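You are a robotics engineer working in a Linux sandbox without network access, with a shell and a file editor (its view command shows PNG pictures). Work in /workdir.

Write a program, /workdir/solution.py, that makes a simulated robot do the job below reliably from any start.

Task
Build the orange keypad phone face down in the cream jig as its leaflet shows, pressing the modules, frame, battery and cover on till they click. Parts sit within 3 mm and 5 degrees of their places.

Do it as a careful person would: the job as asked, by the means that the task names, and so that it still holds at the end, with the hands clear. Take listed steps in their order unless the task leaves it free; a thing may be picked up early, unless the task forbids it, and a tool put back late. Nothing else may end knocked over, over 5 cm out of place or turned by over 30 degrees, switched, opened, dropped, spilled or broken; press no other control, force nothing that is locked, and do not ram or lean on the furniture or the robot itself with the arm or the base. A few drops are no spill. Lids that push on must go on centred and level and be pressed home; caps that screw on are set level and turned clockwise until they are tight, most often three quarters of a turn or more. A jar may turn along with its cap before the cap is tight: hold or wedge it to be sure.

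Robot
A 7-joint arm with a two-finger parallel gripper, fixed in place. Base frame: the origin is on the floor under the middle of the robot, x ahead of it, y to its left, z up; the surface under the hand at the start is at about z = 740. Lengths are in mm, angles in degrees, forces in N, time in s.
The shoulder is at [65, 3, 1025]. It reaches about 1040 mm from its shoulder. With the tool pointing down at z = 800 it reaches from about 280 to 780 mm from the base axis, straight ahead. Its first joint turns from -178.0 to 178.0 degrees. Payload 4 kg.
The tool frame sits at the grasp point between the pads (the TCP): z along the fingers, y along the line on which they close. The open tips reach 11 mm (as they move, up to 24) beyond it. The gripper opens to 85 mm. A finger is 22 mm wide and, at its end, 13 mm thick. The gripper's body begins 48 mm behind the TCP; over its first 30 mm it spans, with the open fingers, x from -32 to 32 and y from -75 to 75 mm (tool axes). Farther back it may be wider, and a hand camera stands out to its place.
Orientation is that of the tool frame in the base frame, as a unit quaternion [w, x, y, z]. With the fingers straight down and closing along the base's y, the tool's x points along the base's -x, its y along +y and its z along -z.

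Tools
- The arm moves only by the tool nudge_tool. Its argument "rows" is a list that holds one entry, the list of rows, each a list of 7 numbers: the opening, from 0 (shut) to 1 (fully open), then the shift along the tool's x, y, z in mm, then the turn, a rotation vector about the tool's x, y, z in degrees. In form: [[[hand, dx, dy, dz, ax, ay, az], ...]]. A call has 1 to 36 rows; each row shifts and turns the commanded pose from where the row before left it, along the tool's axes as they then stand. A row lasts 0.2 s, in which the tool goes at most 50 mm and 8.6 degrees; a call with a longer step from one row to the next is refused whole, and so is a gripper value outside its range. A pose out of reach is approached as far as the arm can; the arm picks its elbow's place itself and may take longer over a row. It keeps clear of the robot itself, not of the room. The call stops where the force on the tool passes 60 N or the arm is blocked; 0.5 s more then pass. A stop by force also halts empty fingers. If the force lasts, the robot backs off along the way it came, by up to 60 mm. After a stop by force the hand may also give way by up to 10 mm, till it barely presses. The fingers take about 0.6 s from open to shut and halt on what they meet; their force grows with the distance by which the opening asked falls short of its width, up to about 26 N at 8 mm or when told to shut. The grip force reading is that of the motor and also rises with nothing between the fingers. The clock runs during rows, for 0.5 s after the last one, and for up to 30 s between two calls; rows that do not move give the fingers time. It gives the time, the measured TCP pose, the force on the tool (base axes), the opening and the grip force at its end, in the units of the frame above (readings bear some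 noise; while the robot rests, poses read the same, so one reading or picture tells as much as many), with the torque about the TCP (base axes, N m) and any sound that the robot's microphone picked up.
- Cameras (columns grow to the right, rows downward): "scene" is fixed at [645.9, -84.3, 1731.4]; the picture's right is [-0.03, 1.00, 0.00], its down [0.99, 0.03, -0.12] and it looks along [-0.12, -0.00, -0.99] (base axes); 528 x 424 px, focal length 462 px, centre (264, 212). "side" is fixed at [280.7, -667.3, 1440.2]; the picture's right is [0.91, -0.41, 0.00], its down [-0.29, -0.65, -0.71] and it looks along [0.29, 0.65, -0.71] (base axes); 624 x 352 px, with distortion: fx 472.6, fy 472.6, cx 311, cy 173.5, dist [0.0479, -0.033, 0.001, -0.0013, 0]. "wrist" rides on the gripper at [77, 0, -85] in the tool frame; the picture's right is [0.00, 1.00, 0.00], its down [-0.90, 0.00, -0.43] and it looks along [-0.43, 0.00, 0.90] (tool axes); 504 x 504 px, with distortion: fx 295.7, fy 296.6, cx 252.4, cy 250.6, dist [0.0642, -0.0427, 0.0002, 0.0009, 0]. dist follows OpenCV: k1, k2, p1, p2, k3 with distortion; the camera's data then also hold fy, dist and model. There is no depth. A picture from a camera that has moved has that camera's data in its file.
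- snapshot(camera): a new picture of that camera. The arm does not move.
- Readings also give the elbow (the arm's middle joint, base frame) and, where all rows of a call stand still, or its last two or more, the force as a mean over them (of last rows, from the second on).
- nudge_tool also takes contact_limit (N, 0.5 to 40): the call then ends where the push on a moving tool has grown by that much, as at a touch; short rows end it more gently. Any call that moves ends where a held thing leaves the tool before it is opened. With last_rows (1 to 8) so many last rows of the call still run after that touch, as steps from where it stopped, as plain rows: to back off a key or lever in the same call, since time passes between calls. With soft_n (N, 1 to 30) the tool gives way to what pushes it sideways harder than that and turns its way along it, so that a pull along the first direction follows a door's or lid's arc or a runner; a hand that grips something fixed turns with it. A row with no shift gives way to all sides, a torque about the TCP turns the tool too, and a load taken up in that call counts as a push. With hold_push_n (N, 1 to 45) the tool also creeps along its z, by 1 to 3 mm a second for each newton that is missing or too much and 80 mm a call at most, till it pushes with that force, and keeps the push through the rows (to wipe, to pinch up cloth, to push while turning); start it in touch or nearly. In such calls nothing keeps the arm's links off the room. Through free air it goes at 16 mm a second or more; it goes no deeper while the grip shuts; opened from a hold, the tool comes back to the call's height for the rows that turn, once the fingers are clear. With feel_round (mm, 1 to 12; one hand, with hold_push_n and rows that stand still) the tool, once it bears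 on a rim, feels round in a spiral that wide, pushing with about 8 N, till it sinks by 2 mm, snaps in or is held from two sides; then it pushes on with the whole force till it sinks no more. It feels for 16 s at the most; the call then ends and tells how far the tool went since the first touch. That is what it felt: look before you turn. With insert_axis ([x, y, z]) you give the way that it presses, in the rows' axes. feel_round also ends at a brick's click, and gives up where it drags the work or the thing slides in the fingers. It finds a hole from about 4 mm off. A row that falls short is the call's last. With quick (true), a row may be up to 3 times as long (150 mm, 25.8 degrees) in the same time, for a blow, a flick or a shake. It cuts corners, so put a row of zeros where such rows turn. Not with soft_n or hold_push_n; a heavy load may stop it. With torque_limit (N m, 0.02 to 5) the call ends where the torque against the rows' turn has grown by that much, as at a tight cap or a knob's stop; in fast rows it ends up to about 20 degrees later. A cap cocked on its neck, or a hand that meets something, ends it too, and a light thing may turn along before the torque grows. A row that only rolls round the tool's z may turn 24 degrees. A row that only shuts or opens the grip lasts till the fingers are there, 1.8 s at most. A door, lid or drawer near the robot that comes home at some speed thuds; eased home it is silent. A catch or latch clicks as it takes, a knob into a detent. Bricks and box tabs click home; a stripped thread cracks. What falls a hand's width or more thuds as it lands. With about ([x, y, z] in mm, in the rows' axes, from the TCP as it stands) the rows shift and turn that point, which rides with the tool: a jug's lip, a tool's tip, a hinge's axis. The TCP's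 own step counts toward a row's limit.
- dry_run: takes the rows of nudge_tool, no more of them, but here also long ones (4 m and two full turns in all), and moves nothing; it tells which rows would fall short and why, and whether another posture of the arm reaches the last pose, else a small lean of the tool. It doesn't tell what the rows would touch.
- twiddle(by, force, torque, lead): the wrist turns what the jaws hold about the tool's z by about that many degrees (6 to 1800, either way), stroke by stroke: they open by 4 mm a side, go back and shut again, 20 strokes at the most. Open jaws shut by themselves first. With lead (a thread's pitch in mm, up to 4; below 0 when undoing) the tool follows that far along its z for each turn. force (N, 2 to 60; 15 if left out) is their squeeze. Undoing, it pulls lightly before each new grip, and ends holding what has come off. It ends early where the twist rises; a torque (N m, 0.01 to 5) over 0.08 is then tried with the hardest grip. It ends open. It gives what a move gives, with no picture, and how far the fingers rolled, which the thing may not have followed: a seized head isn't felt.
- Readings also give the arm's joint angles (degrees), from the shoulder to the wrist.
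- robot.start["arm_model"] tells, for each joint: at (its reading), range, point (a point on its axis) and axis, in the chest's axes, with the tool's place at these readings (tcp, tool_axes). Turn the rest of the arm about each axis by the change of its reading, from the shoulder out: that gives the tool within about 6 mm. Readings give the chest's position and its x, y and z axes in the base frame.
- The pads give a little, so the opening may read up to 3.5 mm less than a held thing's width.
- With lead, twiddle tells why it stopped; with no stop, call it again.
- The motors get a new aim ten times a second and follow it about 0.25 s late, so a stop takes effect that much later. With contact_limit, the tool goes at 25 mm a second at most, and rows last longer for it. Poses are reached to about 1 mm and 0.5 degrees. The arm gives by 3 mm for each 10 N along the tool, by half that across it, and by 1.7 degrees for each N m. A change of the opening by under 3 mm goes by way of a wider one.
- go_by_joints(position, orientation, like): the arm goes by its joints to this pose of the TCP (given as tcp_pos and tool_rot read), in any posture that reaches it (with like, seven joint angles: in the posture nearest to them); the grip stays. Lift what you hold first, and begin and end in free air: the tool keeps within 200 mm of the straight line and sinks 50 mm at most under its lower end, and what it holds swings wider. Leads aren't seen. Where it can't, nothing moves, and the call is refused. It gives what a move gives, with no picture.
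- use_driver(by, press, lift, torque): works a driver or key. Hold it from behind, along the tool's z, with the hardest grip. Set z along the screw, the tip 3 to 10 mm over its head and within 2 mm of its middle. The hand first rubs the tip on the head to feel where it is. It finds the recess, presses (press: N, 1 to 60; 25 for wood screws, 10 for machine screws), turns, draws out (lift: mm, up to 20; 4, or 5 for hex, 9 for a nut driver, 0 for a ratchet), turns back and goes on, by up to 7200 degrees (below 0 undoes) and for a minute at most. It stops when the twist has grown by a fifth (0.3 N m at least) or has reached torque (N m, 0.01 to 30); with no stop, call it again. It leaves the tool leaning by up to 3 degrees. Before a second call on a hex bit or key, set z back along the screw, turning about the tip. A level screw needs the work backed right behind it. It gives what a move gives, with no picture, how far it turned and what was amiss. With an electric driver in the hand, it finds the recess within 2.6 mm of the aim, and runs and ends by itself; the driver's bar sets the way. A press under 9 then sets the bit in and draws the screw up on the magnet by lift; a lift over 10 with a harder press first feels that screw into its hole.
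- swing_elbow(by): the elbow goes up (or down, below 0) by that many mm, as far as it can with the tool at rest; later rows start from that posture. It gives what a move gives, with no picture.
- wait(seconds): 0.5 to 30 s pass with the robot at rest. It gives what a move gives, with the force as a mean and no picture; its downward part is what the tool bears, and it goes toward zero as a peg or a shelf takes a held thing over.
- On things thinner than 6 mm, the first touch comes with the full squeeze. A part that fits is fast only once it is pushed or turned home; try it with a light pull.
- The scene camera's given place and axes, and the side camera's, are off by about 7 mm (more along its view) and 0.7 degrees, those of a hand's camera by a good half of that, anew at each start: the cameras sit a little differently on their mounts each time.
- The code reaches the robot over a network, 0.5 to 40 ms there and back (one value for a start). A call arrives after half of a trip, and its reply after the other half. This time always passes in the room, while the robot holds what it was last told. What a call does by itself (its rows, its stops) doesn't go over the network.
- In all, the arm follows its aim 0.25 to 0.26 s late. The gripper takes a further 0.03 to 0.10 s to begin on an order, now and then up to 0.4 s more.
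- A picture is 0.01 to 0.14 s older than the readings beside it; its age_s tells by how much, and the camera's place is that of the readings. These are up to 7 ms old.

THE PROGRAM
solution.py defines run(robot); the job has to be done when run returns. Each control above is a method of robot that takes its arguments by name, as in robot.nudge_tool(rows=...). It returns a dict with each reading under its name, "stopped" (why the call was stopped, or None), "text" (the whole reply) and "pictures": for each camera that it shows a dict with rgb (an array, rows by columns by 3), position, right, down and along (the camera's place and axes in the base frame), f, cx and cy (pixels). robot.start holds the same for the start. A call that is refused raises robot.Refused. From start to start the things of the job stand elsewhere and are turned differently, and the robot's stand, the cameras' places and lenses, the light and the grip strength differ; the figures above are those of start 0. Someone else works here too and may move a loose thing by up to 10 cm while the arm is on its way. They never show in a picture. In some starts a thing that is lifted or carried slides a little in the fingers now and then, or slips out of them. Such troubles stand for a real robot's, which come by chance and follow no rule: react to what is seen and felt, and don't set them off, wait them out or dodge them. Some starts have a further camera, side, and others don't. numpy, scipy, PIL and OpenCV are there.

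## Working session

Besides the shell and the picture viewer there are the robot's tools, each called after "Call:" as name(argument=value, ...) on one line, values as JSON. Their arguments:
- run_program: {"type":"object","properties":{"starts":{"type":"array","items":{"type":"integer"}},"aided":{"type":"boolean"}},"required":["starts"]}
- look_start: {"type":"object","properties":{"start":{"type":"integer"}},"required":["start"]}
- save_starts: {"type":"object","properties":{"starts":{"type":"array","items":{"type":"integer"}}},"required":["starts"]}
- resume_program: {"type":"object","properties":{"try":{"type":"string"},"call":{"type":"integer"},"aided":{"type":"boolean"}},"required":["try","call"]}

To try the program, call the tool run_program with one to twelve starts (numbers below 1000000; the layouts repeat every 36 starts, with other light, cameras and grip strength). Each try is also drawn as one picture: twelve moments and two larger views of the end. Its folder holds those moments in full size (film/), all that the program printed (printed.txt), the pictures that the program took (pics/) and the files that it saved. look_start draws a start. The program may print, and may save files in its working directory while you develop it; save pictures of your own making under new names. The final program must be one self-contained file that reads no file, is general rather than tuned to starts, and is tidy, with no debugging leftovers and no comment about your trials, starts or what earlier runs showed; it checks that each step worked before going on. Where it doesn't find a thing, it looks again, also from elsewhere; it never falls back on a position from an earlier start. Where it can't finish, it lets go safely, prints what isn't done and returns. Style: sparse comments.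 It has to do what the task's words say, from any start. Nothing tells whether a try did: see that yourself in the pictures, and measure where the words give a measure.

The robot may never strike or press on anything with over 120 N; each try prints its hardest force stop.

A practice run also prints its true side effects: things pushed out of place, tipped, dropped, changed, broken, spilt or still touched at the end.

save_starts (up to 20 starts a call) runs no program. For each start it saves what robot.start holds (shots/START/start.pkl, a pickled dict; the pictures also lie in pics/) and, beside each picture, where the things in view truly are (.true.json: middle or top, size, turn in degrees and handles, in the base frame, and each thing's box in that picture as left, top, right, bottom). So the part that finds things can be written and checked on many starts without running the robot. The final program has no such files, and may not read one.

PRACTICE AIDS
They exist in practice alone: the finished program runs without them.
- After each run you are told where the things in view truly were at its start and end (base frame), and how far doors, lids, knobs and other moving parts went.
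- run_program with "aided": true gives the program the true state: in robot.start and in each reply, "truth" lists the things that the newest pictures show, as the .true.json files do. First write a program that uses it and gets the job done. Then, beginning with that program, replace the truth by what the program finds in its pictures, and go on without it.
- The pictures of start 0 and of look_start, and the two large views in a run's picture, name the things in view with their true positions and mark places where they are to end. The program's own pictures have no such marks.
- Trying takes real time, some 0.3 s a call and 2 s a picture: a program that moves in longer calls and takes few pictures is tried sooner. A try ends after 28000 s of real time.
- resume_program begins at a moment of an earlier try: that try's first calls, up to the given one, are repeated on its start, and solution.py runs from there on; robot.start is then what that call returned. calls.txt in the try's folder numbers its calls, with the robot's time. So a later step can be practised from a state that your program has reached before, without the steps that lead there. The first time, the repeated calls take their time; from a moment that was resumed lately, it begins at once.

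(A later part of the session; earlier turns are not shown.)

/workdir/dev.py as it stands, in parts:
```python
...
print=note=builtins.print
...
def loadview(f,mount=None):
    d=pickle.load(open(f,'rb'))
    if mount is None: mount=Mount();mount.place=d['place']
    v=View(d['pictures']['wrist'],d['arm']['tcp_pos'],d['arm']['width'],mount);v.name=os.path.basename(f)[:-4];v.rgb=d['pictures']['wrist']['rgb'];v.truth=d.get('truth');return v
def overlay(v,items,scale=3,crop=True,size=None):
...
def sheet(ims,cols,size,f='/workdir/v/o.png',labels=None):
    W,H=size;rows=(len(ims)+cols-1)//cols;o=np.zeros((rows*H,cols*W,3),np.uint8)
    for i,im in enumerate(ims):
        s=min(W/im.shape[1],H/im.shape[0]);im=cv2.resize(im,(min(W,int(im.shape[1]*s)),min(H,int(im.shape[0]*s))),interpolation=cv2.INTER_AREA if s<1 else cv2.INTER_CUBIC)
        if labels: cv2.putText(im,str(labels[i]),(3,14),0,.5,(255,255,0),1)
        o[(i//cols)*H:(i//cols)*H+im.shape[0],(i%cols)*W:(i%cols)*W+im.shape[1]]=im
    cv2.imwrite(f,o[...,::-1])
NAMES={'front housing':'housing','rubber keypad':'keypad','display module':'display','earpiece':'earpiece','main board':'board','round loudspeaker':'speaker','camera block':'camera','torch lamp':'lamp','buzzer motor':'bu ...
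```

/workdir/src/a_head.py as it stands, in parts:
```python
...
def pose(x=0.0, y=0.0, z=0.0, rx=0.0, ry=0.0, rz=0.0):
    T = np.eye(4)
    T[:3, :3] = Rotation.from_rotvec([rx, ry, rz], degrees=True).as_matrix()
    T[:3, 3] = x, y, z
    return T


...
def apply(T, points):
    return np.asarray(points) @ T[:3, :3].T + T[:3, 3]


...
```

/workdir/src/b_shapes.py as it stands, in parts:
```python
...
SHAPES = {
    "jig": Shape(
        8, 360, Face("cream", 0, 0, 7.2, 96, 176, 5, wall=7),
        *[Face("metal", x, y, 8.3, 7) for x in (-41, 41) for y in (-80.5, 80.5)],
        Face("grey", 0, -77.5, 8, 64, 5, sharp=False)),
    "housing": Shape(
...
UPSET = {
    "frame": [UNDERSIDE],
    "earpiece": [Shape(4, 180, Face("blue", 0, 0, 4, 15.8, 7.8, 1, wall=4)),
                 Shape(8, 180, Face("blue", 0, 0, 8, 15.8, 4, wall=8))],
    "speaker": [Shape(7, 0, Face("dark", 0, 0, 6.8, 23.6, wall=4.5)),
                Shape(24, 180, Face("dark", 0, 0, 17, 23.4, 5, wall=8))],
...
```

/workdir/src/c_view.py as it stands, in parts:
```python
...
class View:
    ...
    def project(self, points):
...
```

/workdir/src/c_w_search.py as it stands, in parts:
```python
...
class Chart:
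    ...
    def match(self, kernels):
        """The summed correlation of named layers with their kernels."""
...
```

```bash
cd /workdir && ls runs | tail -8; for d in runs/030_*; do echo $d; grep -n "FAILED\|Stopped" $d/log.txt; done; cat sec.py; python sec.py 030 board stereo,cand,measured,'!' 2>/dev/null | cut -c1-170 | head -150
```

```text
028_start64
029_start53
030_start2
030_start33
030_start34
030_start35
031_start33
032_start33
runs/030_start2
522:1065 p206 PRINT FAILED the speaker could not be fitted
runs/030_start33
301: 771 p102 PRINT FAILED the board could not be fitted
302: 771 p102 PRINT Stopped: the board could not be fitted
runs/030_start34
699:1508 p200 PRINT FAILED the camera could not be fitted
runs/030_start35
333: 755 p109 PRINT FAILED the board could not be fitted
334: 755 p109 PRINT Stopped: the board could not be fitted
import sys,glob
run,name=sys.argv[1],sys.argv[2];skip=sys.argv[3].split(',') if len(sys.argv)>3 else []
for f in sorted(glob.glob(f'runs/{run}*/log.txt')):
    on=name=='pre';print('##',f)
    for l in open(f):
        if ' == ' in l: on=l.split()[-1]==name
        elif on and not any(s in l for s in skip): print(l.rstrip()[:170].replace('np.float64',''))
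## runs/030_start2/log.txt
 412 p058   located board False (588.43 148.93 752.00 | 0.0 0.0 -93.15)
 412 p058   grip (0, 0.0, 0.0, -1.2, 50.6, 0.0, 0.0) True cost 2.0 bite 2.2
 415 p059   before (0.16 0.11 0.00 | 0.0 0.0 -0.04) 0.8
 420 p059   shut 50.5 [-0.14 -0.13 -0.08] [ 0.01 -0.15 -0.14]
 424 p059   DROP board 6 0.1
 424 p059 PRINT dropped
 432 p061   located board False (593.58 141.19 752.00 | 0.0 0.0 -92.20)
 432 p061   TRUE [594.0, 141.0, 754.0] -92.0 0 [752.0, 755.0]
 432 p061   grip (0, 0.0, 54.0, -1.2, 50.6, 4.0, 0.0) False cost 8.1 bite 3.0
 435 p062   before (0.11 0.23 0.00 | 0.0 0.0 -0.01) 0.72
 439 p062   shut 50.1 [-0.16  0.01 -0.1 ] [-0.28 -0.17 -0.41]
 442 p062   weigh [-0.06 -0.04 -0.05]
 446 p062   down (-0.06 0.39 0.10 | 0.0 -0.1 0.28) 50.1
 457 p064   located board False (588.55 149.55 752.00 | 0.0 0.0 -93.27)
 457 p064   TRUE [589.0, 149.0, 754.0] -93.0 0 [752.0, 755.0]
 457 p064   grip (0, 0.0, 0.0, -1.2, 50.6, 0.0, 0.0) True cost 2.0 bite 2.2
 460 p065   before (0.20 -0.16 0.00 | 0.0 0.0 0.01) 0.78
 463 p065   shut 50.4 [-0.14  0.    0.09] [ 0.24  0.14 -0.54]
 468 p066   hold (0.04 0.39 -0.00 | 0.0 0.0 -0.09) 0.71 50.4
 468 p066   hold free (-0.02 -0.20 -0.36 | -0.1 -0.0 0.05) 0.75
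 503 p066   hover (-0.01 -0.04 5.30 | -0.4 0.0 0.30)
 505 p066   push3 (-0.09 -0.26 -0.10 | -0.2 0.2 0.30) [-0.37 -0.16  2.78]
 506 p066   push6 (-0.19 -0.06 -0.10 | -0.2 0.2 0.30) [-1.36 -0.32  5.25] 0
 514 p067   inspect (0.14 -0.36 0.00 | 0.0 0.0 0.45) 0.77 0.69
 514 p067   base board (0.14 -0.36 0.00 | 0.0 0.0 0.45) 0.77
 517 p067   press 4 0.3 [-0.66 -0.19  4.32] 0
 524 p068   inspect (-0.09 -0.03 0.00 | 0.0 0.0 0.01) 0.78 0.69
 524 p068   base board (-0.09 -0.03 0.00 | 0.0 0.0 0.01) 0.78
## runs/030_start33/log.txt
 477 p061   located board False (537.20 169.64 752.20 | 0.0 0.0 -82.40)
 477 p061   grip (0, 0.0, 0.0, -1.2, 50.6, 0.0, 0.0) True cost 2.0 bite 2.2
 480 p062   before (0.09 -0.09 0.00 | 0.0 0.0 0.02) 0.78
 486 p062   shut 50.4 [-0.03  0.17  0.21] [-0.08  0.17 -0.34]
 490 p062   DROP board 9 0.1
 490 p062 PRINT dropped
 498 p064   located board False (561.85 90.56 747.76 | -0.6 -16.7 -81.73)
 498 p064   TRUE [562.0, 91.0, 749.0] -82.0 16 [740.0, 758.0]
 498 p064   grip (0, 0.0, 0.0, -1.2, 50.6, 0.0, 8.5) False cost 28.5 bite 0.0
 498 p064   drag [77.19 11.22  0.  ] 20.9 44.5
 513 p066   located board False (571.06 89.97 747.18 | -2.0 -11.6 -80.77)
 513 p066   TRUE [571.0, 90.0, 748.0] -81.0 12 [740.0, 757.0]
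 513 p066   grip (0, 0.0, -20.0, -1.2, 50.6, 0.0, 6.0) False cost 28.9 bite 0.0
 516 p067   before (-0.22 0.10 0.00 | 0.0 0.0 0.04) 0.82
 522 p067   sound True [1.  0.1 0. ] 772.3
 524 p067   shut 41.7 [ 0.29 -0.71  1.68] [-0.27 -0.12 -3.8 ]
 527 p067 PRINT the grip on the board missed
 535 p069   located board False (570.93 89.95 747.33 | -1.8 -11.8 -80.71)
 535 p069   TRUE [571.0, 90.0, 748.0] -81.0 12 [740.0, 757.0]
 535 p069   grip (0, 0.0, 20.0, -1.2, 50.6, 0.0, 6.0) False cost 29.2 bite 0.0
 538 p070   before (0.00 0.20 0.00 | 0.0 -0.0 -0.03) 0.77
 542 p070   sound True [0.2 0.9 1.4] 768.0
 544 p070   shut 41.9 [ 0.07 -0.06  0.43] [ 0.87 -1.43  0.89]
 547 p070 PRINT the grip on the board missed
 555 p072   located board False (569.82 93.75 746.50 | -1.9 -10.7 -80.06)
 555 p072   TRUE [570.0, 94.0, 748.0] -80.0 11 [740.0, 756.0]
 555 p072   grip (0, 0.0, -38.0, -1.2, 50.6, 0.0, 5.5) False cost 29.9 bite 0.0
 555 p072   drag [10.13  6.44  0.  ] 39.7 44.5
 569 p074   located board False (570.71 94.54 746.78 | -1.8 -10.6 -80.18)
 569 p074   TRUE [571.0, 95.0, 748.0] -80.0 11 [740.0, 756.0]
 569 p074   grip (0, 0.0, 38.0, -1.2, 50.6, 0.0, 5.5) False cost 30.0 bite 0.0
 572 p075   before (-0.07 -0.07 0.00 | 0.0 0.0 -0.02) 0.71
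 578 p075   sound False [0.5 0.8 0.7] 767.5
 580 p075   shut 42.1 [ 0.12 -0.08 -0.08] [-0.4   0.47  1.2 ]
 583 p075 PRINT the grip on the board missed
 591 p077   located board False (569.63 96.40 746.73 | -1.1 -12.1 -79.23)
 591 p077   TRUE [570.0, 96.0, 748.0] -79.0 12 [740.0, 756.0]
 591 p077   grip (0, 0.0, -54.0, -1.2, 50.6, 0.0, 6.0) False cost 30.5 bite 0.0
 594 p078   before (-0.17 0.00 0.00 | -0.0 -0.0 -0.10) 0.84
 598 p078   sound False [-0.8  0.  -0.6] 769.5
 600 p078   shut 42.3 [ 0.29 -1.04  2.12] [-1.    0.21 -1.09]
 603 p078 PRINT the grip on the board missed
 611 p080   located board False (569.56 97.32 745.76 | -1.5 -9.1 -80.10)
 611 p080   TRUE [569.0, 97.0, 747.0] -80.0 9 [740.0, 754.0]
 611 p080   grip (0, 0.0, 0.0, -1.2, 50.6, 0.0, 0.0) False cost 30.5 bite 0.0
 611 p080   drag [5.07 3.22 0.  ] 39.4 44.5
 625 p082   located board False (571.13 98.30 745.74 | -1.4 -9.2 -80.35)
 625 p082   TRUE [571.0, 98.0, 747.0] -80.0 9 [740.0, 754.0]
 625 p082   grip (0, 0.0, 54.0, -1.2, 50.6, 0.0, 4.5) False cost 31.0 bite 0.0
 628 p083   before (-0.32 0.03 0.00 | 0.0 -0.0 0.01) 0.74
 632 p083   sound False [-0.3  0.8 -0.1] 767.0
 634 p083   shut 41.2 [-0.28 -0.15 -0.06] [0.8  0.22 0.83]
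 637 p083 PRINT the grip on the board missed
 645 p085   located board False (571.22 98.31 745.60 | -1.4 -9.1 -80.33)
 645 p085   TRUE [571.0, 98.0, 747.0] -80.0 9 [740.0, 754.0]
 645 p085   grip (0, 0.0, -20.0, -1.2, 50.6, 0.0, 0.0) False cost 31.3 bite 0.0
 648 p086   before (-0.02 0.02 0.00 | 0.0 0.0 -0.05) 0.82
 653 p086   sound True [-0.4  0.4  0.4] 769.5
 655 p086   shut 41.3 [-0.12 -0.12  0.06] [-0.12 -0.95  1.54]
 658 p086 PRINT the grip on the board missed
 666 p088   located board False (571.21 98.20 745.79 | -1.3 -9.4 -80.37)
 666 p088   TRUE [571.0, 98.0, 747.0] -80.0 9 [740.0, 754.0]
 666 p088   grip (0, 0.0, 20.0, -1.2, 50.6, 0.0, 0.0) False cost 31.8 bite 0.0
 666 p088   drag [5.08 3.19 0.  ] 39.4 44.5
 680 p090   located board False (574.09 99.78 745.44 | -1.4 -9.0 -80.66)
 680 p090   TRUE [574.0, 100.0, 747.0] -81.0 9 [740.0, 754.0]
 680 p090   grip (0, 0.0, -54.0, -1.2, 50.6, 0.0, 0.0) False cost 32.7 bite 0.0
 683 p091   before (-0.16 -0.10 0.00 | -0.0 0.0 -0.16) 0.88
 691 p091   sound False [ 0.6  0.8 -0.1] 769.7
 693 p091   shut 41.3 [-0.11  0.04 -0.02] [ 0.08 -0.56  0.42]
 696 p091 PRINT the grip on the board missed
 704 p093   located board False (574.01 99.76 745.52 | -1.4 -8.9 -80.67)
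 704 p093   TRUE [574.0, 100.0, 747.0] -81.0 9 [740.0, 754.0]
 704 p093   grip (0, 0.0, -38.0, -1.2, 50.6, 0.0, 0.0) False cost 34.0 bite 0.0
 707 p094   before (-0.08 -0.17 -0.00 | 0.0 0.0 0.06) 0.86
 711 p094   sound False [-0.2  0.8  0.1] 769.8
 713 p094   shut 41.0 [ 0.07  0.02 -0.12] [-0.59 -0.67  0.27]
 716 p094 PRINT the grip on the board missed
 724 p096   located board False (573.96 99.89 745.41 | -1.4 -8.7 -80.62)
 724 p096   TRUE [574.0, 100.0, 747.0] -81.0 9 [740.0, 754.0]
 724 p096   grip (0, 0.0, 38.0, -1.2, 50.6, 0.0, 4.5) False cost 34.5 bite 0.0
 724 p096   drag [-71.04 -11.73   0.  ] 26.0 39.2
 738 p098   located board False (560.39 100.11 746.02 | -1.1 -8.9 -78.65)
 738 p098   TRUE [561.0, 100.0, 747.0] -79.0 8 [740.0, 754.0]
 738 p098   grip (0, 0.0, 0.0, -1.2, 50.6, 0.0, 0.0) False cost 34.2 bite 0.0
 741 p099   before (-0.26 0.47 0.00 | 0.0 -0.0 0.22) 0.83
 744 p099   sound False [ 0.2 -0.4  0.1] 769.7
 746 p099   shut 41.3 [-0.09  0.07 -0.18] [-1.66  0.15  1.03]
 749 p099 PRINT the grip on the board missed
 758 p101   located board False (560.64 100.16 746.03 | -1.4 -8.8 -78.50)
 758 p101   TRUE [561.0, 100.0, 747.0] -79.0 8 [740.0, 754.0]
 758 p101   grip (0, 0.0, 54.0, -1.2, 50.6, 0.0, 4.5) False cost 34.7 bite 0.0
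 761 p102   before (-0.47 0.09 0.00 | 0.0 0.0 0.01) 0.75
 764 p102   sound True [0.4 0.  0.1] 766.5
 766 p102   shut 41.5 [-0.1   0.21  0.35] [0.11 1.13 0.39]
 769 p102 PRINT the grip on the board missed
 771 p102 PRINT FAILED the board could not be fitted
 771 p102 PRINT Stopped: the board could not be fitted
## runs/030_start34/log.txt
 737 p095   located board False (488.58 127.05 752.10 | 0.0 0.0 -82.76)
 737 p095   grip (0, 0.0, -38.0, -1.2, 50.6, 4.0, 0.0) False cost 7.3 bite 3.0
 740 p096   before (-0.03 -0.11 0.00 | 0.0 0.0 -0.01) 0.79
 753 p096   shut 50.3 [ 0.06 -0.14  0.2 ] [-0.01  0.29 -0.2 ]
 756 p096   weigh [-0.2  -0.12 -0.12]
 758 p096   DROP board 4 0.0
 758 p096 PRINT dropped
 766 p098   located board False (486.11 129.62 752.10 | 0.0 0.0 -81.81)
 766 p098   TRUE [486.0, 130.0, 754.0] -82.0 0 [752.0, 755.0]
 766 p098   grip (0, 0.0, -38.0, -1.2, 50.6, 4.0, 0.0) False cost 7.3 bite 3.0
 769 p099   before (0.02 -0.24 0.00 | 0.0 0.0 -0.04) 0.77
 773 p099   shut 50.3 [-0.2  -0.03  0.19] [ 0.16 -0.1   0.21]
 776 p099   weigh [-0.09 -0.08 -0.3 ]
 780 p099   down (-1.39 0.70 0.07 | 0.1 0.2 0.44) 50.3
 791 p101   located board False (513.27 117.02 752.10 | 0.0 0.0 -86.40)
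 791 p101   TRUE [513.0, 117.0, 754.0] -87.0 0 [752.0, 755.0]
 791 p101   grip (0, 0.0, 0.0, -1.2, 50.6, 0.0, 0.0) True cost 1.3 bite 2.4
 794 p102   before (0.13 0.20 0.00 | 0.0 0.0 -0.03) 0.76
 798 p102   shut 50.5 [-0.24 -0.13  0.25] [ 0.63 -0.1  -0.25]
 803 p103   hold (0.20 0.30 0.00 | 0.0 0.0 0.22) 0.68 50.5
 803 p103   hold free (-0.01 -0.23 -0.57 | 0.1 0.0 -0.01) 0.74
```

```bash
cd /workdir && cat dev.py; grep -n "tray\|stock\|located jig" runs/030_start33/log.txt | cut -c1-700| head; python - <<'E'
import pickle,numpy as np,cv2
ims=[]
for r,n in (('030_start33',64),('030_start33',66),('030_start33',93),('030_start35',108)):
    d=pickle.load(open(f'runs/{r}/{n:03d}.pkl','rb'));ims.append(cv2.resize(d['pictures']['wrist']['rgb'][...,::-1],(600,600)))
cv2.imwrite('v/o.png',np.vstack([np.hstack(ims[:2]),np.hstack(ims[2:])]))
E
sed -n '/DROP board/,$p' runs/030_start35/log.txt | grep "TRUE\|grip\|drag\|shut" | cut -c1-120 | head -30
```

```text
import pickle,glob,os,sys,json,time
_src=''.join(open(f).read() for f in sorted(glob.glob('/workdir/src/[a-y]_*.py')))
exec(compile(_src,'src','exec'))
exec(open('/workdir/src/z_dev.py').read())
print=note=builtins.print
np.set_printoptions(precision=2,suppress=True,linewidth=160)
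def loadview(f,mount=None):
    d=pickle.load(open(f,'rb'))
    if mount is None: mount=Mount();mount.place=d['place']
    v=View(d['pictures']['wrist'],d['arm']['tcp_pos'],d['arm']['width'],mount);v.name=os.path.basename(f)[:-4];v.rgb=d['pictures']['wrist']['rgb'];v.truth=d.get('truth');return v
def overlay(v,items,scale=3,crop=True,size=None):
    im=cv2.resize(v.rgb,None,fx=scale,fy=scale,interpolation=cv2.INTER_CUBIC);U=[]
    for sh,T in items:
        e=Edges(v,sh,T,1.5)
        if not len(e.points): continue
        uv=v.project(apply(T,e.points));ok=(abs(e.misfit(T))<.8)&(e.weight>0);U.append(uv)
        for p,k in zip((uv+.5)*scale-.5,ok): cv2.circle(im,(int(round(p[0])),int(round(p[1]))),1,(0,255,255) if k else (255,0,255),-1)
    if crop and U:
        U=np.concatenate(U);a=np.maximum(U.min(0)-10,0)*scale;b=(U.max(0)+10)*scale;im=im[int(a[1]):int(b[1]),int(a[0]):int(b[0])]
    return im
def sheet(ims,cols,size,f='/workdir/v/o.png',labels=None):
    W,H=size;rows=(len(ims)+cols-1)//cols;o=np.zeros((rows*H,cols*W,3),np.uint8)
    for i,im in enumerate(ims):
        s=min(W/im.shape[1],H/im.shape[0]);im=cv2.resize(im,(min(W,int(im.shape[1]*s)),min(H,int(im.shape[0]*s))),interpolation=cv2.INTER_AREA if s<1 else cv2.INTER_CUBIC)
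        if labels: cv2.putText(im,str(labels[i]),(3,14),0,.5,(255,255,0),1)
        o[(i//cols)*H:(i//cols)*H+im.shape[0],(i%cols)*W:(i%cols)*W+im.shape[1]]=im
    cv2.imwrite(f,o[...,::-1])
NAMES={'front housing':'housing','rubber keypad':'keypad','display module':'display','earpiece':'earpiece','main board':'board','round loudspeaker':'speaker','camera block':'camera','torch lamp':'lamp','buzzer motor':'buzzer','middle frame':'frame','block battery':'battery','battery cover':'cover'}
13:  31 p010 tray [('(567.29 -135.97 740.00 | 0.0 0.0 -76.83)', 0.7), ('(567.29 -135.97 740.00 | 0.0 0.0 -76.83)', 0.7), ('(567.29 -135.97 740.00 | 0.0 0.0 -76.83)', 0.7)] ['(567.61 -136.38 740.00 | 0.0 0.0 -76.83)', '(567.24 -136.85 740.00 | 0.0 0.0 -76.85)', '(567.35 -136.81 740.00 | 0.0 0.0 -76.89)']
14:  31 p010 tray [('(608.77 227.59 740.00 | 0.0 0.0 -80.50)', 0.68), ('(608.77 227.57 740.00 | 0.0 0.0 -80.51)', 0.68), ('(608.77 227.59 740.00 | 0.0 0.0 -80.51)', 0.68)] ['(609.06 227.63 740.00 | 0.0 0.0 -80.62)', '(608.60 227.62 740.00 | 0.0 0.0 -80.46)', '(608.86 228.52 740.00 | 0.0 0.0 -80.59)']
17:  31 p010 stock {'keypad': '(466.00 -119.07 752.00 | 0.0 0.0 -73.83)', 'display': '(483.83 -197.42 751.96 | 0.0 0.0 -80.85)', 'battery': '(566.69 -178.03 752.19 | 0.0 0.0 -72.89)', 'cover': '(695.14 197.21 752.00 | 0.0 0.0 -80.59)', 'housing': '(522.79 258.98 752.00 | 0.0 0.0 -80.62)', 'board': '(537.16 169.99 752.00 | 0.0 0.0 -82.46)', 'speaker': '(538.79 -101.52 752.00 | 0.0 0.0 -76.05)', 'lamp': '(647.53 -171.18 752.00 | 0.0 0.0 -76.05)', 'camera': '(635.16 -120.22 752.00 | 0.0 0.0 -72.26)', 'earpiece': '(593.28 -73.71 752.00 | 0.0 0.0 -71.96)', 'buzzer': '(641.44 -61.97 752.00 | 0.0 0.0 -82.94)', 'jig': '(564.91 37.39 740.00 | 0.0 0.0 -88.71)', 'frame': '(550.74 62.59 751.51 | -1.5 -2
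36:  70 p017   located jig False (564.95 35.29 740.00 | 0.0 0.0 -90.07)
 482 p071   TRUE [556.0, 43.0, 747.0] -90.0 13 [740.0, 754.0]
 482 p071   grip (0, 0.0, 0.0, -1.2, 50.6, 0.0, 0.0) False cost 27.3 bite 0.0
 482 p071   drag [-55.47  22.86   0.  ] 13.0 39.2
 496 p073   TRUE [531.0, 52.0, 747.0] -87.0 12 [740.0, 754.0]
 496 p073   grip (0, 0.0, 20.0, -1.2, 50.6, 0.0, 0.0) False cost 27.9 bite 0.0
 506 p074   shut 42.0 [0.22 0.06 0.04] [-0.92  0.33  0.43]
 509 p074 PRINT the grip on the board missed
 517 p076   TRUE [531.0, 52.0, 747.0] -87.0 12 [740.0, 754.0]
 517 p076   grip (0, 0.0, -20.0, -1.2, 50.6, 0.0, 0.0) False cost 28.2 bite 0.0
 527 p077   shut 42.3 [-0.11  0.15  0.16] [ 0.68 -0.62  1.06]
 530 p077 PRINT the grip on the board missed
 538 p079   TRUE [531.0, 52.0, 747.0] -87.0 12 [740.0, 754.0]
 538 p079   grip (0, 0.0, -54.0, -1.2, 50.6, 0.0, 6.0) False cost 28.7 bite 0.0
 538 p079   drag [-28.26  10.07   0.  ] 11.8 39.2
 552 p081   TRUE [528.0, 53.0, 747.0] -89.0 12 [740.0, 753.0]
 552 p081   grip (0, 0.0, -38.0, -1.2, 50.6, 0.0, 6.0) False cost 28.1 bite 0.0
 561 p082   shut 42.4 [-0.25 -0.99  1.19] [ 0.6   2.37 -3.65]
 564 p082 PRINT the grip on the board missed
 572 p084   TRUE [527.0, 55.0, 746.0] -90.0 9 [740.0, 752.0]
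 572 p084   grip (0, 0.0, 38.0, -1.2, 50.6, 0.0, 5.0) False cost 30.1 bite 0.0
 581 p085   shut 41.2 [ 0.07  0.07 -0.03] [-0.32  0.6  -0.11]
 584 p085 PRINT the grip on the board missed
 592 p087   TRUE [527.0, 55.0, 746.0] -90.0 9 [740.0, 752.0]
 592 p087   grip (0, 0.0, 54.0, -1.2, 50.6, 0.0, 5.0) False cost 31.3 bite 0.0
 592 p087   drag [-27.67  11.6    0.  ] 11.8 39.2
 606 p089   TRUE [527.0, 55.0, 746.0] -90.0 9 [740.0, 752.0]
 606 p089   grip (0, 0.0, 0.0, -1.2, 50.6, 0.0, 5.0) False cost 32.5 bite 0.0
 616 p090   shut 41.1 [0.06 0.17 0.05] [ 0.17 -0.09  0.31]
 619 p090 PRINT the grip on the board missed
 627 p092   TRUE [527.0, 55.0, 746.0] -90.0 9 [740.0, 752.0]
```

View /workdir/v/o.png

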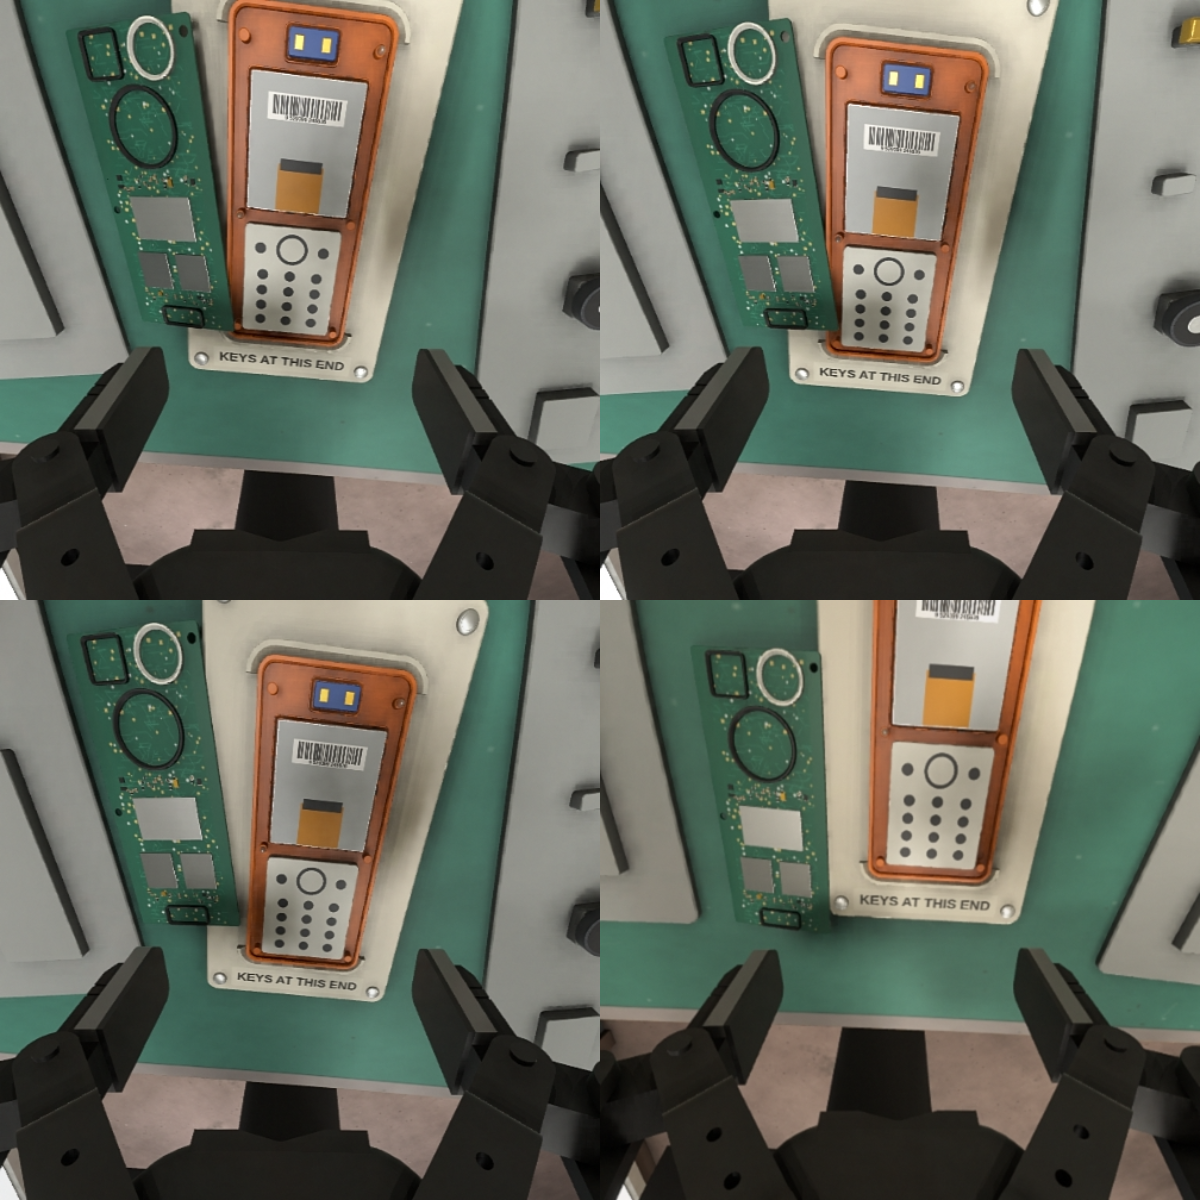

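```bash
cd /workdir && cp -r src src_bak7 && cat ed.py t11.py && sed -n '/DROP camera/,$p' runs/030_start34/log.txt | grep -v "stereo\|    !" | cut -c1-150 | head -70
```

```text
class Ed:
    def __init__(s,f): s.f='/workdir/src/'+f;s.s=open(s.f).read()
    def r(s,a,b):
        assert s.s.count(a)==1,(s.s.count(a),a)
        s.s=s.s.replace(a,b);return s
    def cut(s,a,b,new):
        i=s.s.index(a);j=s.s.index(b,i) if b else len(s.s);s.s=s.s[:i]+new+s.s[j:];return s
    def w(s): open(s.f,'w').write(s.s)
from dev import *
b=Builder.__new__(Builder);b.table=740.;b.tray=pose(550,-250,rz=-91);b.showing=dict(SHAPES);b.fitted=['housing','keypad'];b.handled=set()
trays=list(TRAYS);b.trays={trays[0]:pose(564,-285,740,rz=-91),trays[1]:pose(575,26,740,rz=-92)}
b.nests={n:shifted(b.trays[s]@p,dz=12) for s,d in TRAYS.items() for n,p in d.items()}
for n,p in dict(earpiece=(-55,40,5),speaker=(-40,-20,0),camera=(0,70,6),lamp=(52,70,0),buzzer=(-55,90,-5)).items(): b.nests[n]=b.trays[trays[0]]@pose(p[0],p[1],12,rz=p[2])
b.where=dict(b.nests);b.where['frame']=shifted(b.nests['frame'],dz=-4.5);b.where['jig']=pose(565,-115,740,rz=-90);b.phone=shifted(b.where['jig'],dz=8)
for n in PARTS:
    t0=time.time();b.choose_grip(n,True,[]);print(n,round(time.time()-t0,2))
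b.where['buzzer']=pose(577.8,-189.2,740,rz=-163.7);b.showing['buzzer']=UPSET['buzzer'][0]
F=[]
for k in range(4):
    t0=time.time();F.append(b.choose_grip('buzzer',True,F));print(time.time()-t0)
for n in PARTS: b.where[n]=b.phone@PARTS[n].seat
b.where['cover']=pose(595,-63,753.5,rz=-90)@pose(ry=0);b.where['cover']=pose(595,-63,753.5,rz=-90)@pose(ry=-28)
t0=time.time();b.choose_grip('cover',True,[]);print(time.time()-t0)
class A:
    def __getattr__(s,k): raise StopIteration
b.arm=A()
def tr(x): raise StopIteration
b.travel=tr
try: b.drag('cover')
except StopIteration: print(time.time()-t0)
1252 p155   DROP camera 14 0.1
1252 p155 PRINT dropped
1260 p157   measured camera 0 (615.03 -131.26 745.10 | 0.0 0.0 -87.11) 0.4 0.53 0.14 True
1260 p157   measured camera 1 (615.83 -130.06 745.10 | 0.0 0.0 -83.26) 0.64 0.54 0 False
1260 p157   measured camera 2 (613.34 -126.25 745.59 | -8.2 54.2 -97.61) 0.89 0.19 0 True
1260 p157   located camera True (615.83 -130.06 745.10 | 0.0 0.0 -83.26)
1260 p157   TRUE [617.0, -12.0, 762.0] -90.0 0 [758.0, 766.0]
1260 p157   grip (0, 0.0, 4.2, 0.6, 11.8, -25.0, 0.0) False cost 13.1 bite 3.2
1263 p158   before (0.94 -1.63 0.00 | 0.0 0.0 -0.00) 0.5
1267 p158   sound True [-0.8 -1.1  0.3] 771.3
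1269 p158   shut 2.8 [ 0.14 -0.06  0.07] [-0.7   0.51 -0.24]
1272 p158 PRINT the grip on the camera missed
1280 p160   measured camera 0 (569.63 -149.37 745.10 | 0.0 0.0 -83.27) 0.39 0.94 0.13 False
1280 p160   measured camera 1 (559.84 -149.03 752.10 | 0.0 0.0 -83.23) 0.46 0.66 0 False
1280 p160   measured camera 2 (567.48 -149.57 742.15 | -8.1 26.9 -96.11) 0.75 0.97 0 False
1280 p160   located camera True (567.48 -149.57 742.15 | -8.1 26.9 -96.11)
1280 p160   TRUE [617.0, -12.0, 762.0] -90.0 0 [758.0, 766.0]
1280 p160   grip (-90, -11.1, -0.0, 0.6, 5.6, 8.0, 0.0) False cost 14.0 bite 2.8
1283 p161   before (0.24 -1.69 0.00 | 0.0 0.0 0.00) 0.5
1286 p161   sound True [-0.6  1.2  0.1] 776.8
1288 p161   shut 0.1 [-0.4  -0.13  0.37] [ 0.76 -1.02  0.05]
1291 p161 PRINT the grip on the camera missed
1299 p163   measured camera 0 (558.80 -149.61 752.10 | 0.0 0.0 -83.09) 0.33 0.43 0.0 False
1299 p163   measured camera 1 (557.73 -151.22 745.10 | 0.0 0.0 -82.94) 0.39 0.45 0 True
1299 p163   measured camera 2 (567.87 -152.76 740.10 | 0.0 0.0 -82.71) 0.61 0.97 0 False
1299 p163   located camera True (567.87 -152.76 740.10 | 0.0 0.0 -82.71)
1299 p163   TRUE [617.0, -12.0, 762.0] -90.0 0 [758.0, 766.0]
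1299 p163   grip (0, 0.0, 8.6, 0.6, 11.8, 0.0, 0.0) False cost 11.8 bite 5.8
1302 p164   before (-0.00 0.20 0.00 | 0.0 0.0 0.00) 0.36
1302 p164 PRINT the camera is no longer where it was
1310 p166   measured camera 0 (570.51 -153.27 745.10 | 0.0 0.0 -81.65) 0.29 0.84 0.07 False
1310 p166   measured camera 1 (569.98 -154.08 740.10 | 0.0 0.0 -171.79) 0.36 0.87 0 True
1310 p166   measured camera 2 (567.79 -153.33 740.10 | 0.0 0.0 -82.56) 0.54 0.97 0 False
1310 p166   located camera True (567.79 -153.33 740.10 | 0.0 0.0 -82.56)
1310 p166   TRUE [617.0, -12.0, 762.0] -90.0 0 [758.0, 766.0]
1310 p166   grip (0, 0.0, 8.6, 0.6, 11.8, 0.0, 0.0) False cost 15.7 bite 5.8
1313 p167   before (1.99 0.37 0.00 | 0.0 0.0 -0.00) 0.58
1313 p167 PRINT the camera is no longer where it was
1322 p169   measured camera 0 (570.22 -149.79 745.10 | 0.0 0.0 6.90) 0.28 0.88 0.02 False
1322 p169   measured camera 2 (568.01 -153.66 740.10 | 0.0 0.0 -82.59) 0.56 0.97 0 False
1322 p169   located camera True (568.01 -153.66 740.10 | 0.0 0.0 -82.59)
1322 p169   TRUE [617.0, -12.0, 762.0] -90.0 0 [758.0, 766.0]
1322 p169   grip (0, 0.0, 8.6, 0.6, 11.8, 25.0, 0.0) False cost 17.1 bite 5.8
1325 p170   before (0.48 0.09 0.00 | 0.0 0.0 0.00) 0.78
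1341 p170   sound True [-0.2 -0.3  0.8] 771.2
1343 p170   shut 9.9 [0.63 1.75 1.42] [ 1.02  0.51 -0.23]
1345 p170 PRINT the camera slipped out
1353 p172   measured camera 0 (557.61 -151.23 749.56 | 0.0 0.0 -82.24) 0.36 0.45 0.0 False
1353 p172   measured camera 1 (557.12 -151.94 745.10 | 0.0 0.0 -82.30) 0.39 0.46 0 True
1353 p172   measured camera 2 (567.26 -153.61 740.10 | 0.0 0.0 -81.92) 0.54 0.97 0 False
1353 p172   located camera True (567.26 -153.61 740.10 | 0.0 0.0 -81.92)
1353 p172   TRUE [617.0, -12.0, 762.0] -90.0 0 [758.0, 766.0]
1353 p172   grip (0, 0.0, 8.6, 0.6, 11.8, 25.0, 0.0) False cost 21.1 bite 5.8
1356 p173   before (0.27 0.13 0.00 | 0.0 0.0 0.00) 0.69
1360 p173   sound True [ 0.5 -0.3 -0.6] 771.3
1362 p173   shut 1.8 [1.56 0.72 1.4 ] [ 0.53  0.41 -0.02]
1365 p173 PRINT the grip on the camera missed
1373 p175   measured camera 0 (556.97 -152.05 752.10 | 0.0 0.0 -82.13) 0.27 0.5 0.0 False
1373 p175   measured camera 1 (556.47 -152.69 747.79 | 0.0 0.0 -81.89) 0.5 0.5 0 False
1373 p175   measured camera 2 (566.09 -155.13 740.10 | 0.0 0.0 -81.90) 0.54 0.98 0 False
1373 p175   located camera True (566.09 -155.13 740.10 | 0.0 0.0 -81.90)
1373 p175   TRUE [617.0, -12.0, 762.0] -90.0 0 [758.0, 766.0]
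1373 p175   grip (0, 0.0, 0.0, 0.6, 11.8, -25.0, 0.0) False cost 24.7 bite 2.2
1376 p176   before (2.55 0.26 0.00 | 0.0 0.0 -0.00) 0.5
1376 p176 PRINT the camera is no longer where it was
1384 p178   measured camera 0 (571.12 -153.00 752.10 | 0.0 0.0 -82.46) 0.31 0.84 0.05 False
1384 p178   measured camera 1 (571.66 -151.94 752.10 | 0.0 0.0 -172.23) 0.33 0.86 0 False
1384 p178   measured camera 2 (565.97 -154.08 740.10 | 0.0 0.0 -81.92) 0.58 0.99 0 False
1384 p178   located camera True (565.97 -154.08 740.10 | 0.0 0.0 -81.92)
1384 p178   TRUE [617.0, -12.0, 762.0] -90.0 0 [758.0, 766.0]
```

```bash
cd /workdir && python - <<'E'
from dev import *
ims=[];L=[]
for n,sh,T in ((156,1,pose(615.83,-130.06,745.1,rz=-83.26)),(157,1,pose(615.83,-130.06,745.1,rz=-83.26)),(162,2,pose(567.87,-152.76,740.1,rz=-82.7)),(163,2,pose(567.87,-152.76,740.1,rz=-82.7))):
    v=loadview(f'runs/030_start34/{n:03d}.pkl');s=UPSET['camera'][sh-1]
    uv=v.project(apply(T,(0,0,4)));x,y=uv.astype(int)
    ims.append(v.rgb);L.append(n)
    ims.append(overlay(v,[(s,T)],3,False)[max(0,3*y-200):3*y+200,max(0,3*x-200):3*x+200]);L.append(n)
sheet(ims,4,(400,400),labels=L)
E
cat t7.py t7c.py t10.py
```

```text
from drops import *
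class Fake(Bench):
    def __init__(s,views):
        s.table=740.;s.tray=pose(rz=-90);s.where={};s.showing=dict(SHAPES);s.nests={};s.views=list(views)
    def look(s,*a,**k): return s.views.pop(0)
import builtins
note=lambda *a:None
import dev;dev.note=note
if __name__=='__main__':
  C=sorted(cases('027'),key=lambda c:c['name'])
  for i,c in enumerate(C):
    n=c['name'];V=[loadview(f) for f in c['close']];t=[x for x in V[-1].truth if NAMES.get(x['name'])==n][0];g=np.array(t['centre'])
    t0=time.time();r=Fake(V).measure(n,pose(g[0]+3,g[1]-3,746))
    # wide search
    H=[loadview(f) for f in c['high']];b=Fake([]);cands=b.candidates(n,H,True,pose(*c['last'][:3]));g0=c['truth']['centre']
    print(i,n[:4],t['tilt'],t['foot_top_z'][0],r and (([SHAPES[n]]+UPSET[n]).index(r[0]),r[1][:2,3]-g[:2],round(r[1][2,3],1),round(wrap(yaw_of(r[1])-t['yaw'],r[0].period or 1))),[round(gap(T,pose(*g0))) for T in cands],round(time.time()-t0,1))
from t7 import *
import dev
C=sorted(cases('027'),key=lambda c:c['name'])
for i,c in enumerate(C):
    out=[];dev.note=lambda *a:out.append(a)
    n=c['name'];V=[loadview(f) for f in c['close']];t=[x for x in V[-1].truth if NAMES.get(x['name'])==n][0];g=np.array(t['centre'])
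    t0=time.time();r=Fake(V).measure(n,pose(g[0]+3,g[1]-3,746))
    print(i,n[:4],t['tilt'],t['foot_top_z'],r and (([SHAPES[n]]+UPSET[n]).index(r[0]),apply(r[1],(0,0,r[0].height/2))-g,'tilt',round(tilt_of(r[1]))),round(time.time()-t0,1))
    if r is None or tilt_of(r[1])>1:
        for a in out: print('     ',*a)
from t7 import *
import dev
def ring(view,shape,T,d):
    p,n=shape.faces[0].outline(1.0);q=np.c_[p+d*n,np.full(len(p),shape.top/2)]
    rgb=np.maximum(view.sample(view.project(apply(T,q))[None])[0],0)
    return float(np.median(likeness(rgb,shape.faces[0].colour,view.gain)))
def inner(view,shape,T):
    rgb=np.maximum(view.sample(view.project(apply(T,shape.spots))[None])[0],0)
    return np.median(rgb[shape.spot_colours==shape.faces[0].colour],0)/view.gain
C=sorted(cases('027'),key=lambda c:c['name'])
for i,c in enumerate(C):
    n=c['name'];V=[loadview(f) for f in c['close']];t=[x for x in V[-1].truth if NAMES.get(x['name'])==n][0];g=np.array(t['centre'])
    r=Fake(V).measure(n,pose(g[0]+3,g[1]-3,746))
    if r: print(i,n[:4],t['tilt'],([SHAPES[n]]+UPSET[n]).index(r[0]),[round(colour_match(v,*r),2) for v in V],[round(ring(v,*r,4),2) for v in V],inner(V[0],*r).round())
for n,T in ((83,pose(546.11,-236.83,745.1,rz=-1.31)),(86,pose(508.31,67.34,761.59,rz=-91.8)),(121,pose(513.76,-6.5,774.31,rz=-92))):
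    V=[loadview('runs/028_start4/%03d.pkl'%k) for k in (n-1,n)];r=UPSET['buzzer'][1],T
    print(n,[round(colour_match(v,*r),2) for v in V],[round(ring(v,*r,4),2) for v in V],inner(V[0],*r).round())
```

View /workdir/v/o.png

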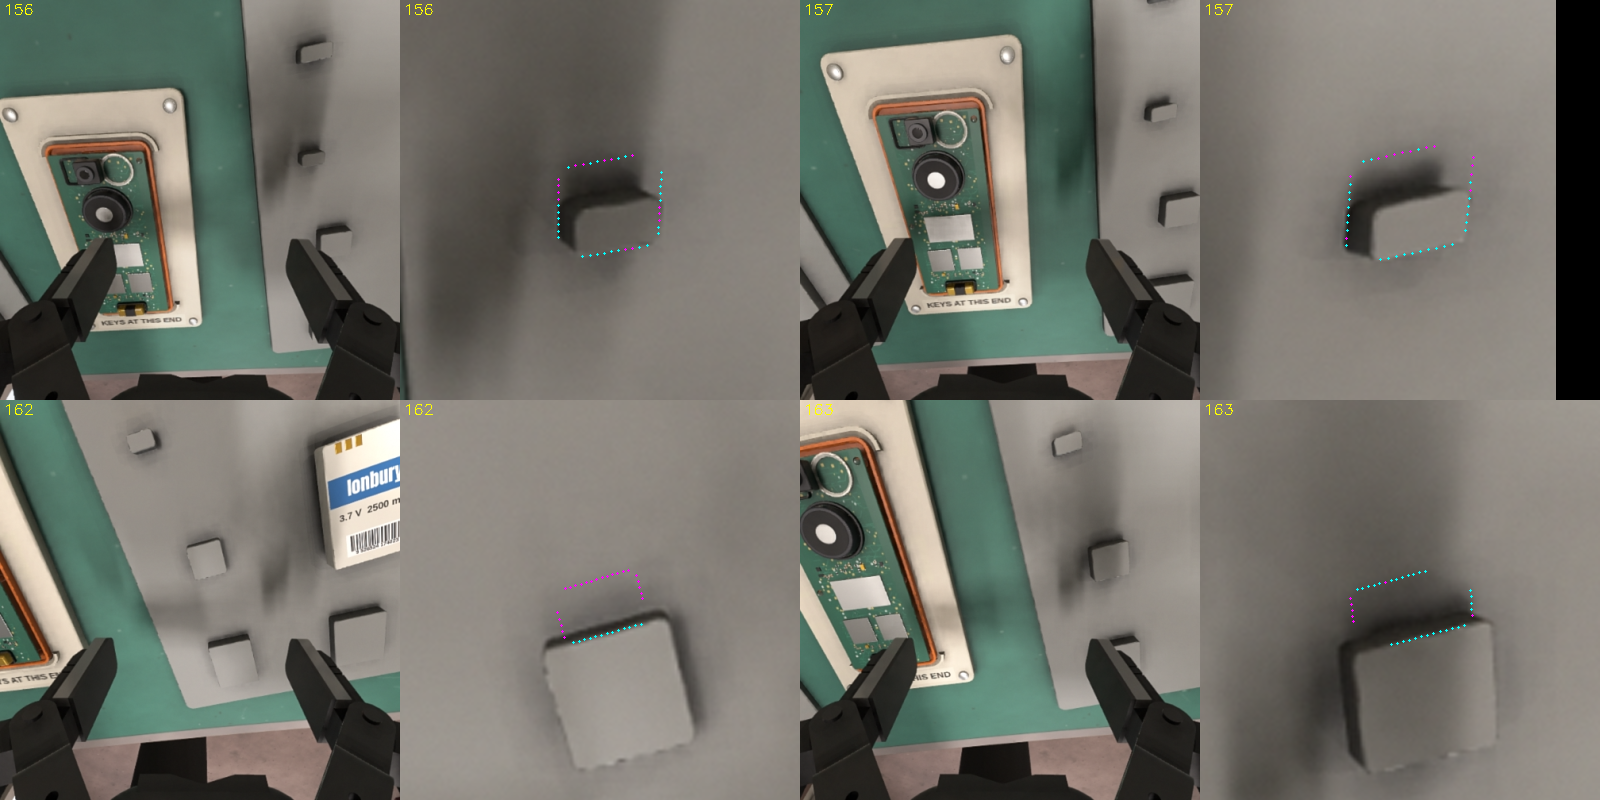

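```bash
cd /workdir && cat drops.py && cat > t12.py <<'E'
from dev import *
import re
rows=[]
for f in sorted(glob.glob('runs/02[78]*/log.txt')+glob.glob('runs/030*/log.txt')):
    for l in open(f):
        m=re.match(r' *\d+ p(\d+) +located (\w+) (True|False) \((.*)\)',l)
        if not m or not SHAPES[m[2]].small: continue
        n=int(m[1]);name=m[2];p=[float(x) for x in m[4].replace('|','').split()]
        rows.append((os.path.dirname(f),n,name,m[3],p))
print(len(rows))
cases=[]
for d,n,name,up,p in rows:
    try: V=[loadview(f'{d}/{k:03d}.pkl') for k in (n-1,n)]
    except Exception: continue
    t=[x for v in V[::-1] for x in (v.truth or []) if NAMES.get(x['name'])==name]
    if V[0].truth is None: continue
    good=bool(t) and np.hypot(t[0]['centre'][0]-p[0],t[0]['centre'][1]-p[1])<7
    plain=good and up=='False' and abs(p[2]-752)<.6
    cases.append(dict(d=d,n=n,name=name,up=up,p=p,good=good,plain=plain,t=t[0] if t else None))
pickle.dump(cases,open('cases12.pk','wb'))
from collections import Counter
print(Counter((c['name'],c['good'],c['plain'],c['up']) for c in cases))
E
python t12.py
```

```text
from dev import *
import re,ast
def cases(run):
    out=[]
    for d in sorted(glob.glob('runs/%s*'%run)):
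        c=None
        for l in open(d+'/log.txt'):
            w=l.split()
            if w[2]=='==': c={'d':d,'name':w[3],'high':[],'close':[],'how':''};out.append(c)
            elif w[2] in('dropped','REAL'): c['how']=' '.join(w[2:6]) if w[2]=='dropped' else 'REAL '+' '.join(w[4:12])
            elif w[2]=='HIGH': c['high'].append(d+'/'+w[1][1:]+'.pkl')
            elif w[2]=='CLOSE': c['close'].append(d+'/'+w[1][1:]+'.pkl')
            elif w[2]=='truth': c['truth']=ast.literal_eval(l[l.index('{'):])
            elif w[2]=='last': c['last']=[float(x) for x in re.findall(r'-?\d+\.\d*',l.split('last')[1])]
    return [c for c in out if c['close']]
if __name__=='__main__':
    C=sorted(cases(sys.argv[1]),key=lambda c:c['name']);ims=[];lab=[]
    for i,c in enumerate(C):
        t=c['truth'];print(i,c['d'][-2:],c['name'],c['how'],t['centre'],t['yaw'],t['tilt'],t['foot_top_z'],'last',c['last'][:2])
        if t['tilt']>3:
          for f in c['close']:
            v=loadview(f);u=v.project(np.array(t['centre'])).astype(int)
            ims.append(v.rgb[max(u[1]-45,0):u[1]+45,max(u[0]-45,0):u[0]+45]);lab.append('%d %s %d'%(i,c['name'][:4],t['tilt']))
    sheet(ims,8,(240,240),labels=lab)
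147
Counter({('earpiece', np.True_, True, 'False'): 21, ('buzzer', np.True_, True, 'False'): 20, ('lamp', np.True_, True, 'False'): 17, ('speaker', np.True_, True, 'False'): 15, ('camera', np.False_, np.False_, 'True'): 15, ('camera', np.True_, True, 'False'): 14, ('speaker', np.False_, np.False_, 'True'): 14, ('buzzer', np.False_, np.False_, 'True'): 10, ('buzzer', np.True_, False, 'True'): 8, ('buzzer', np.True_, False, 'False'): 3, ('earpiece', np.True_, False, 'True'): 3, ('camera', np.True_, False, 'False'): 2, ('lamp', np.True_, False, 'False'): 2, ('speaker', np.True_, False, 'True'): 1, ('earpiece', np.True_, False, 'False'): 1, ('speaker', np.True_, False, 'False'): 1})
```

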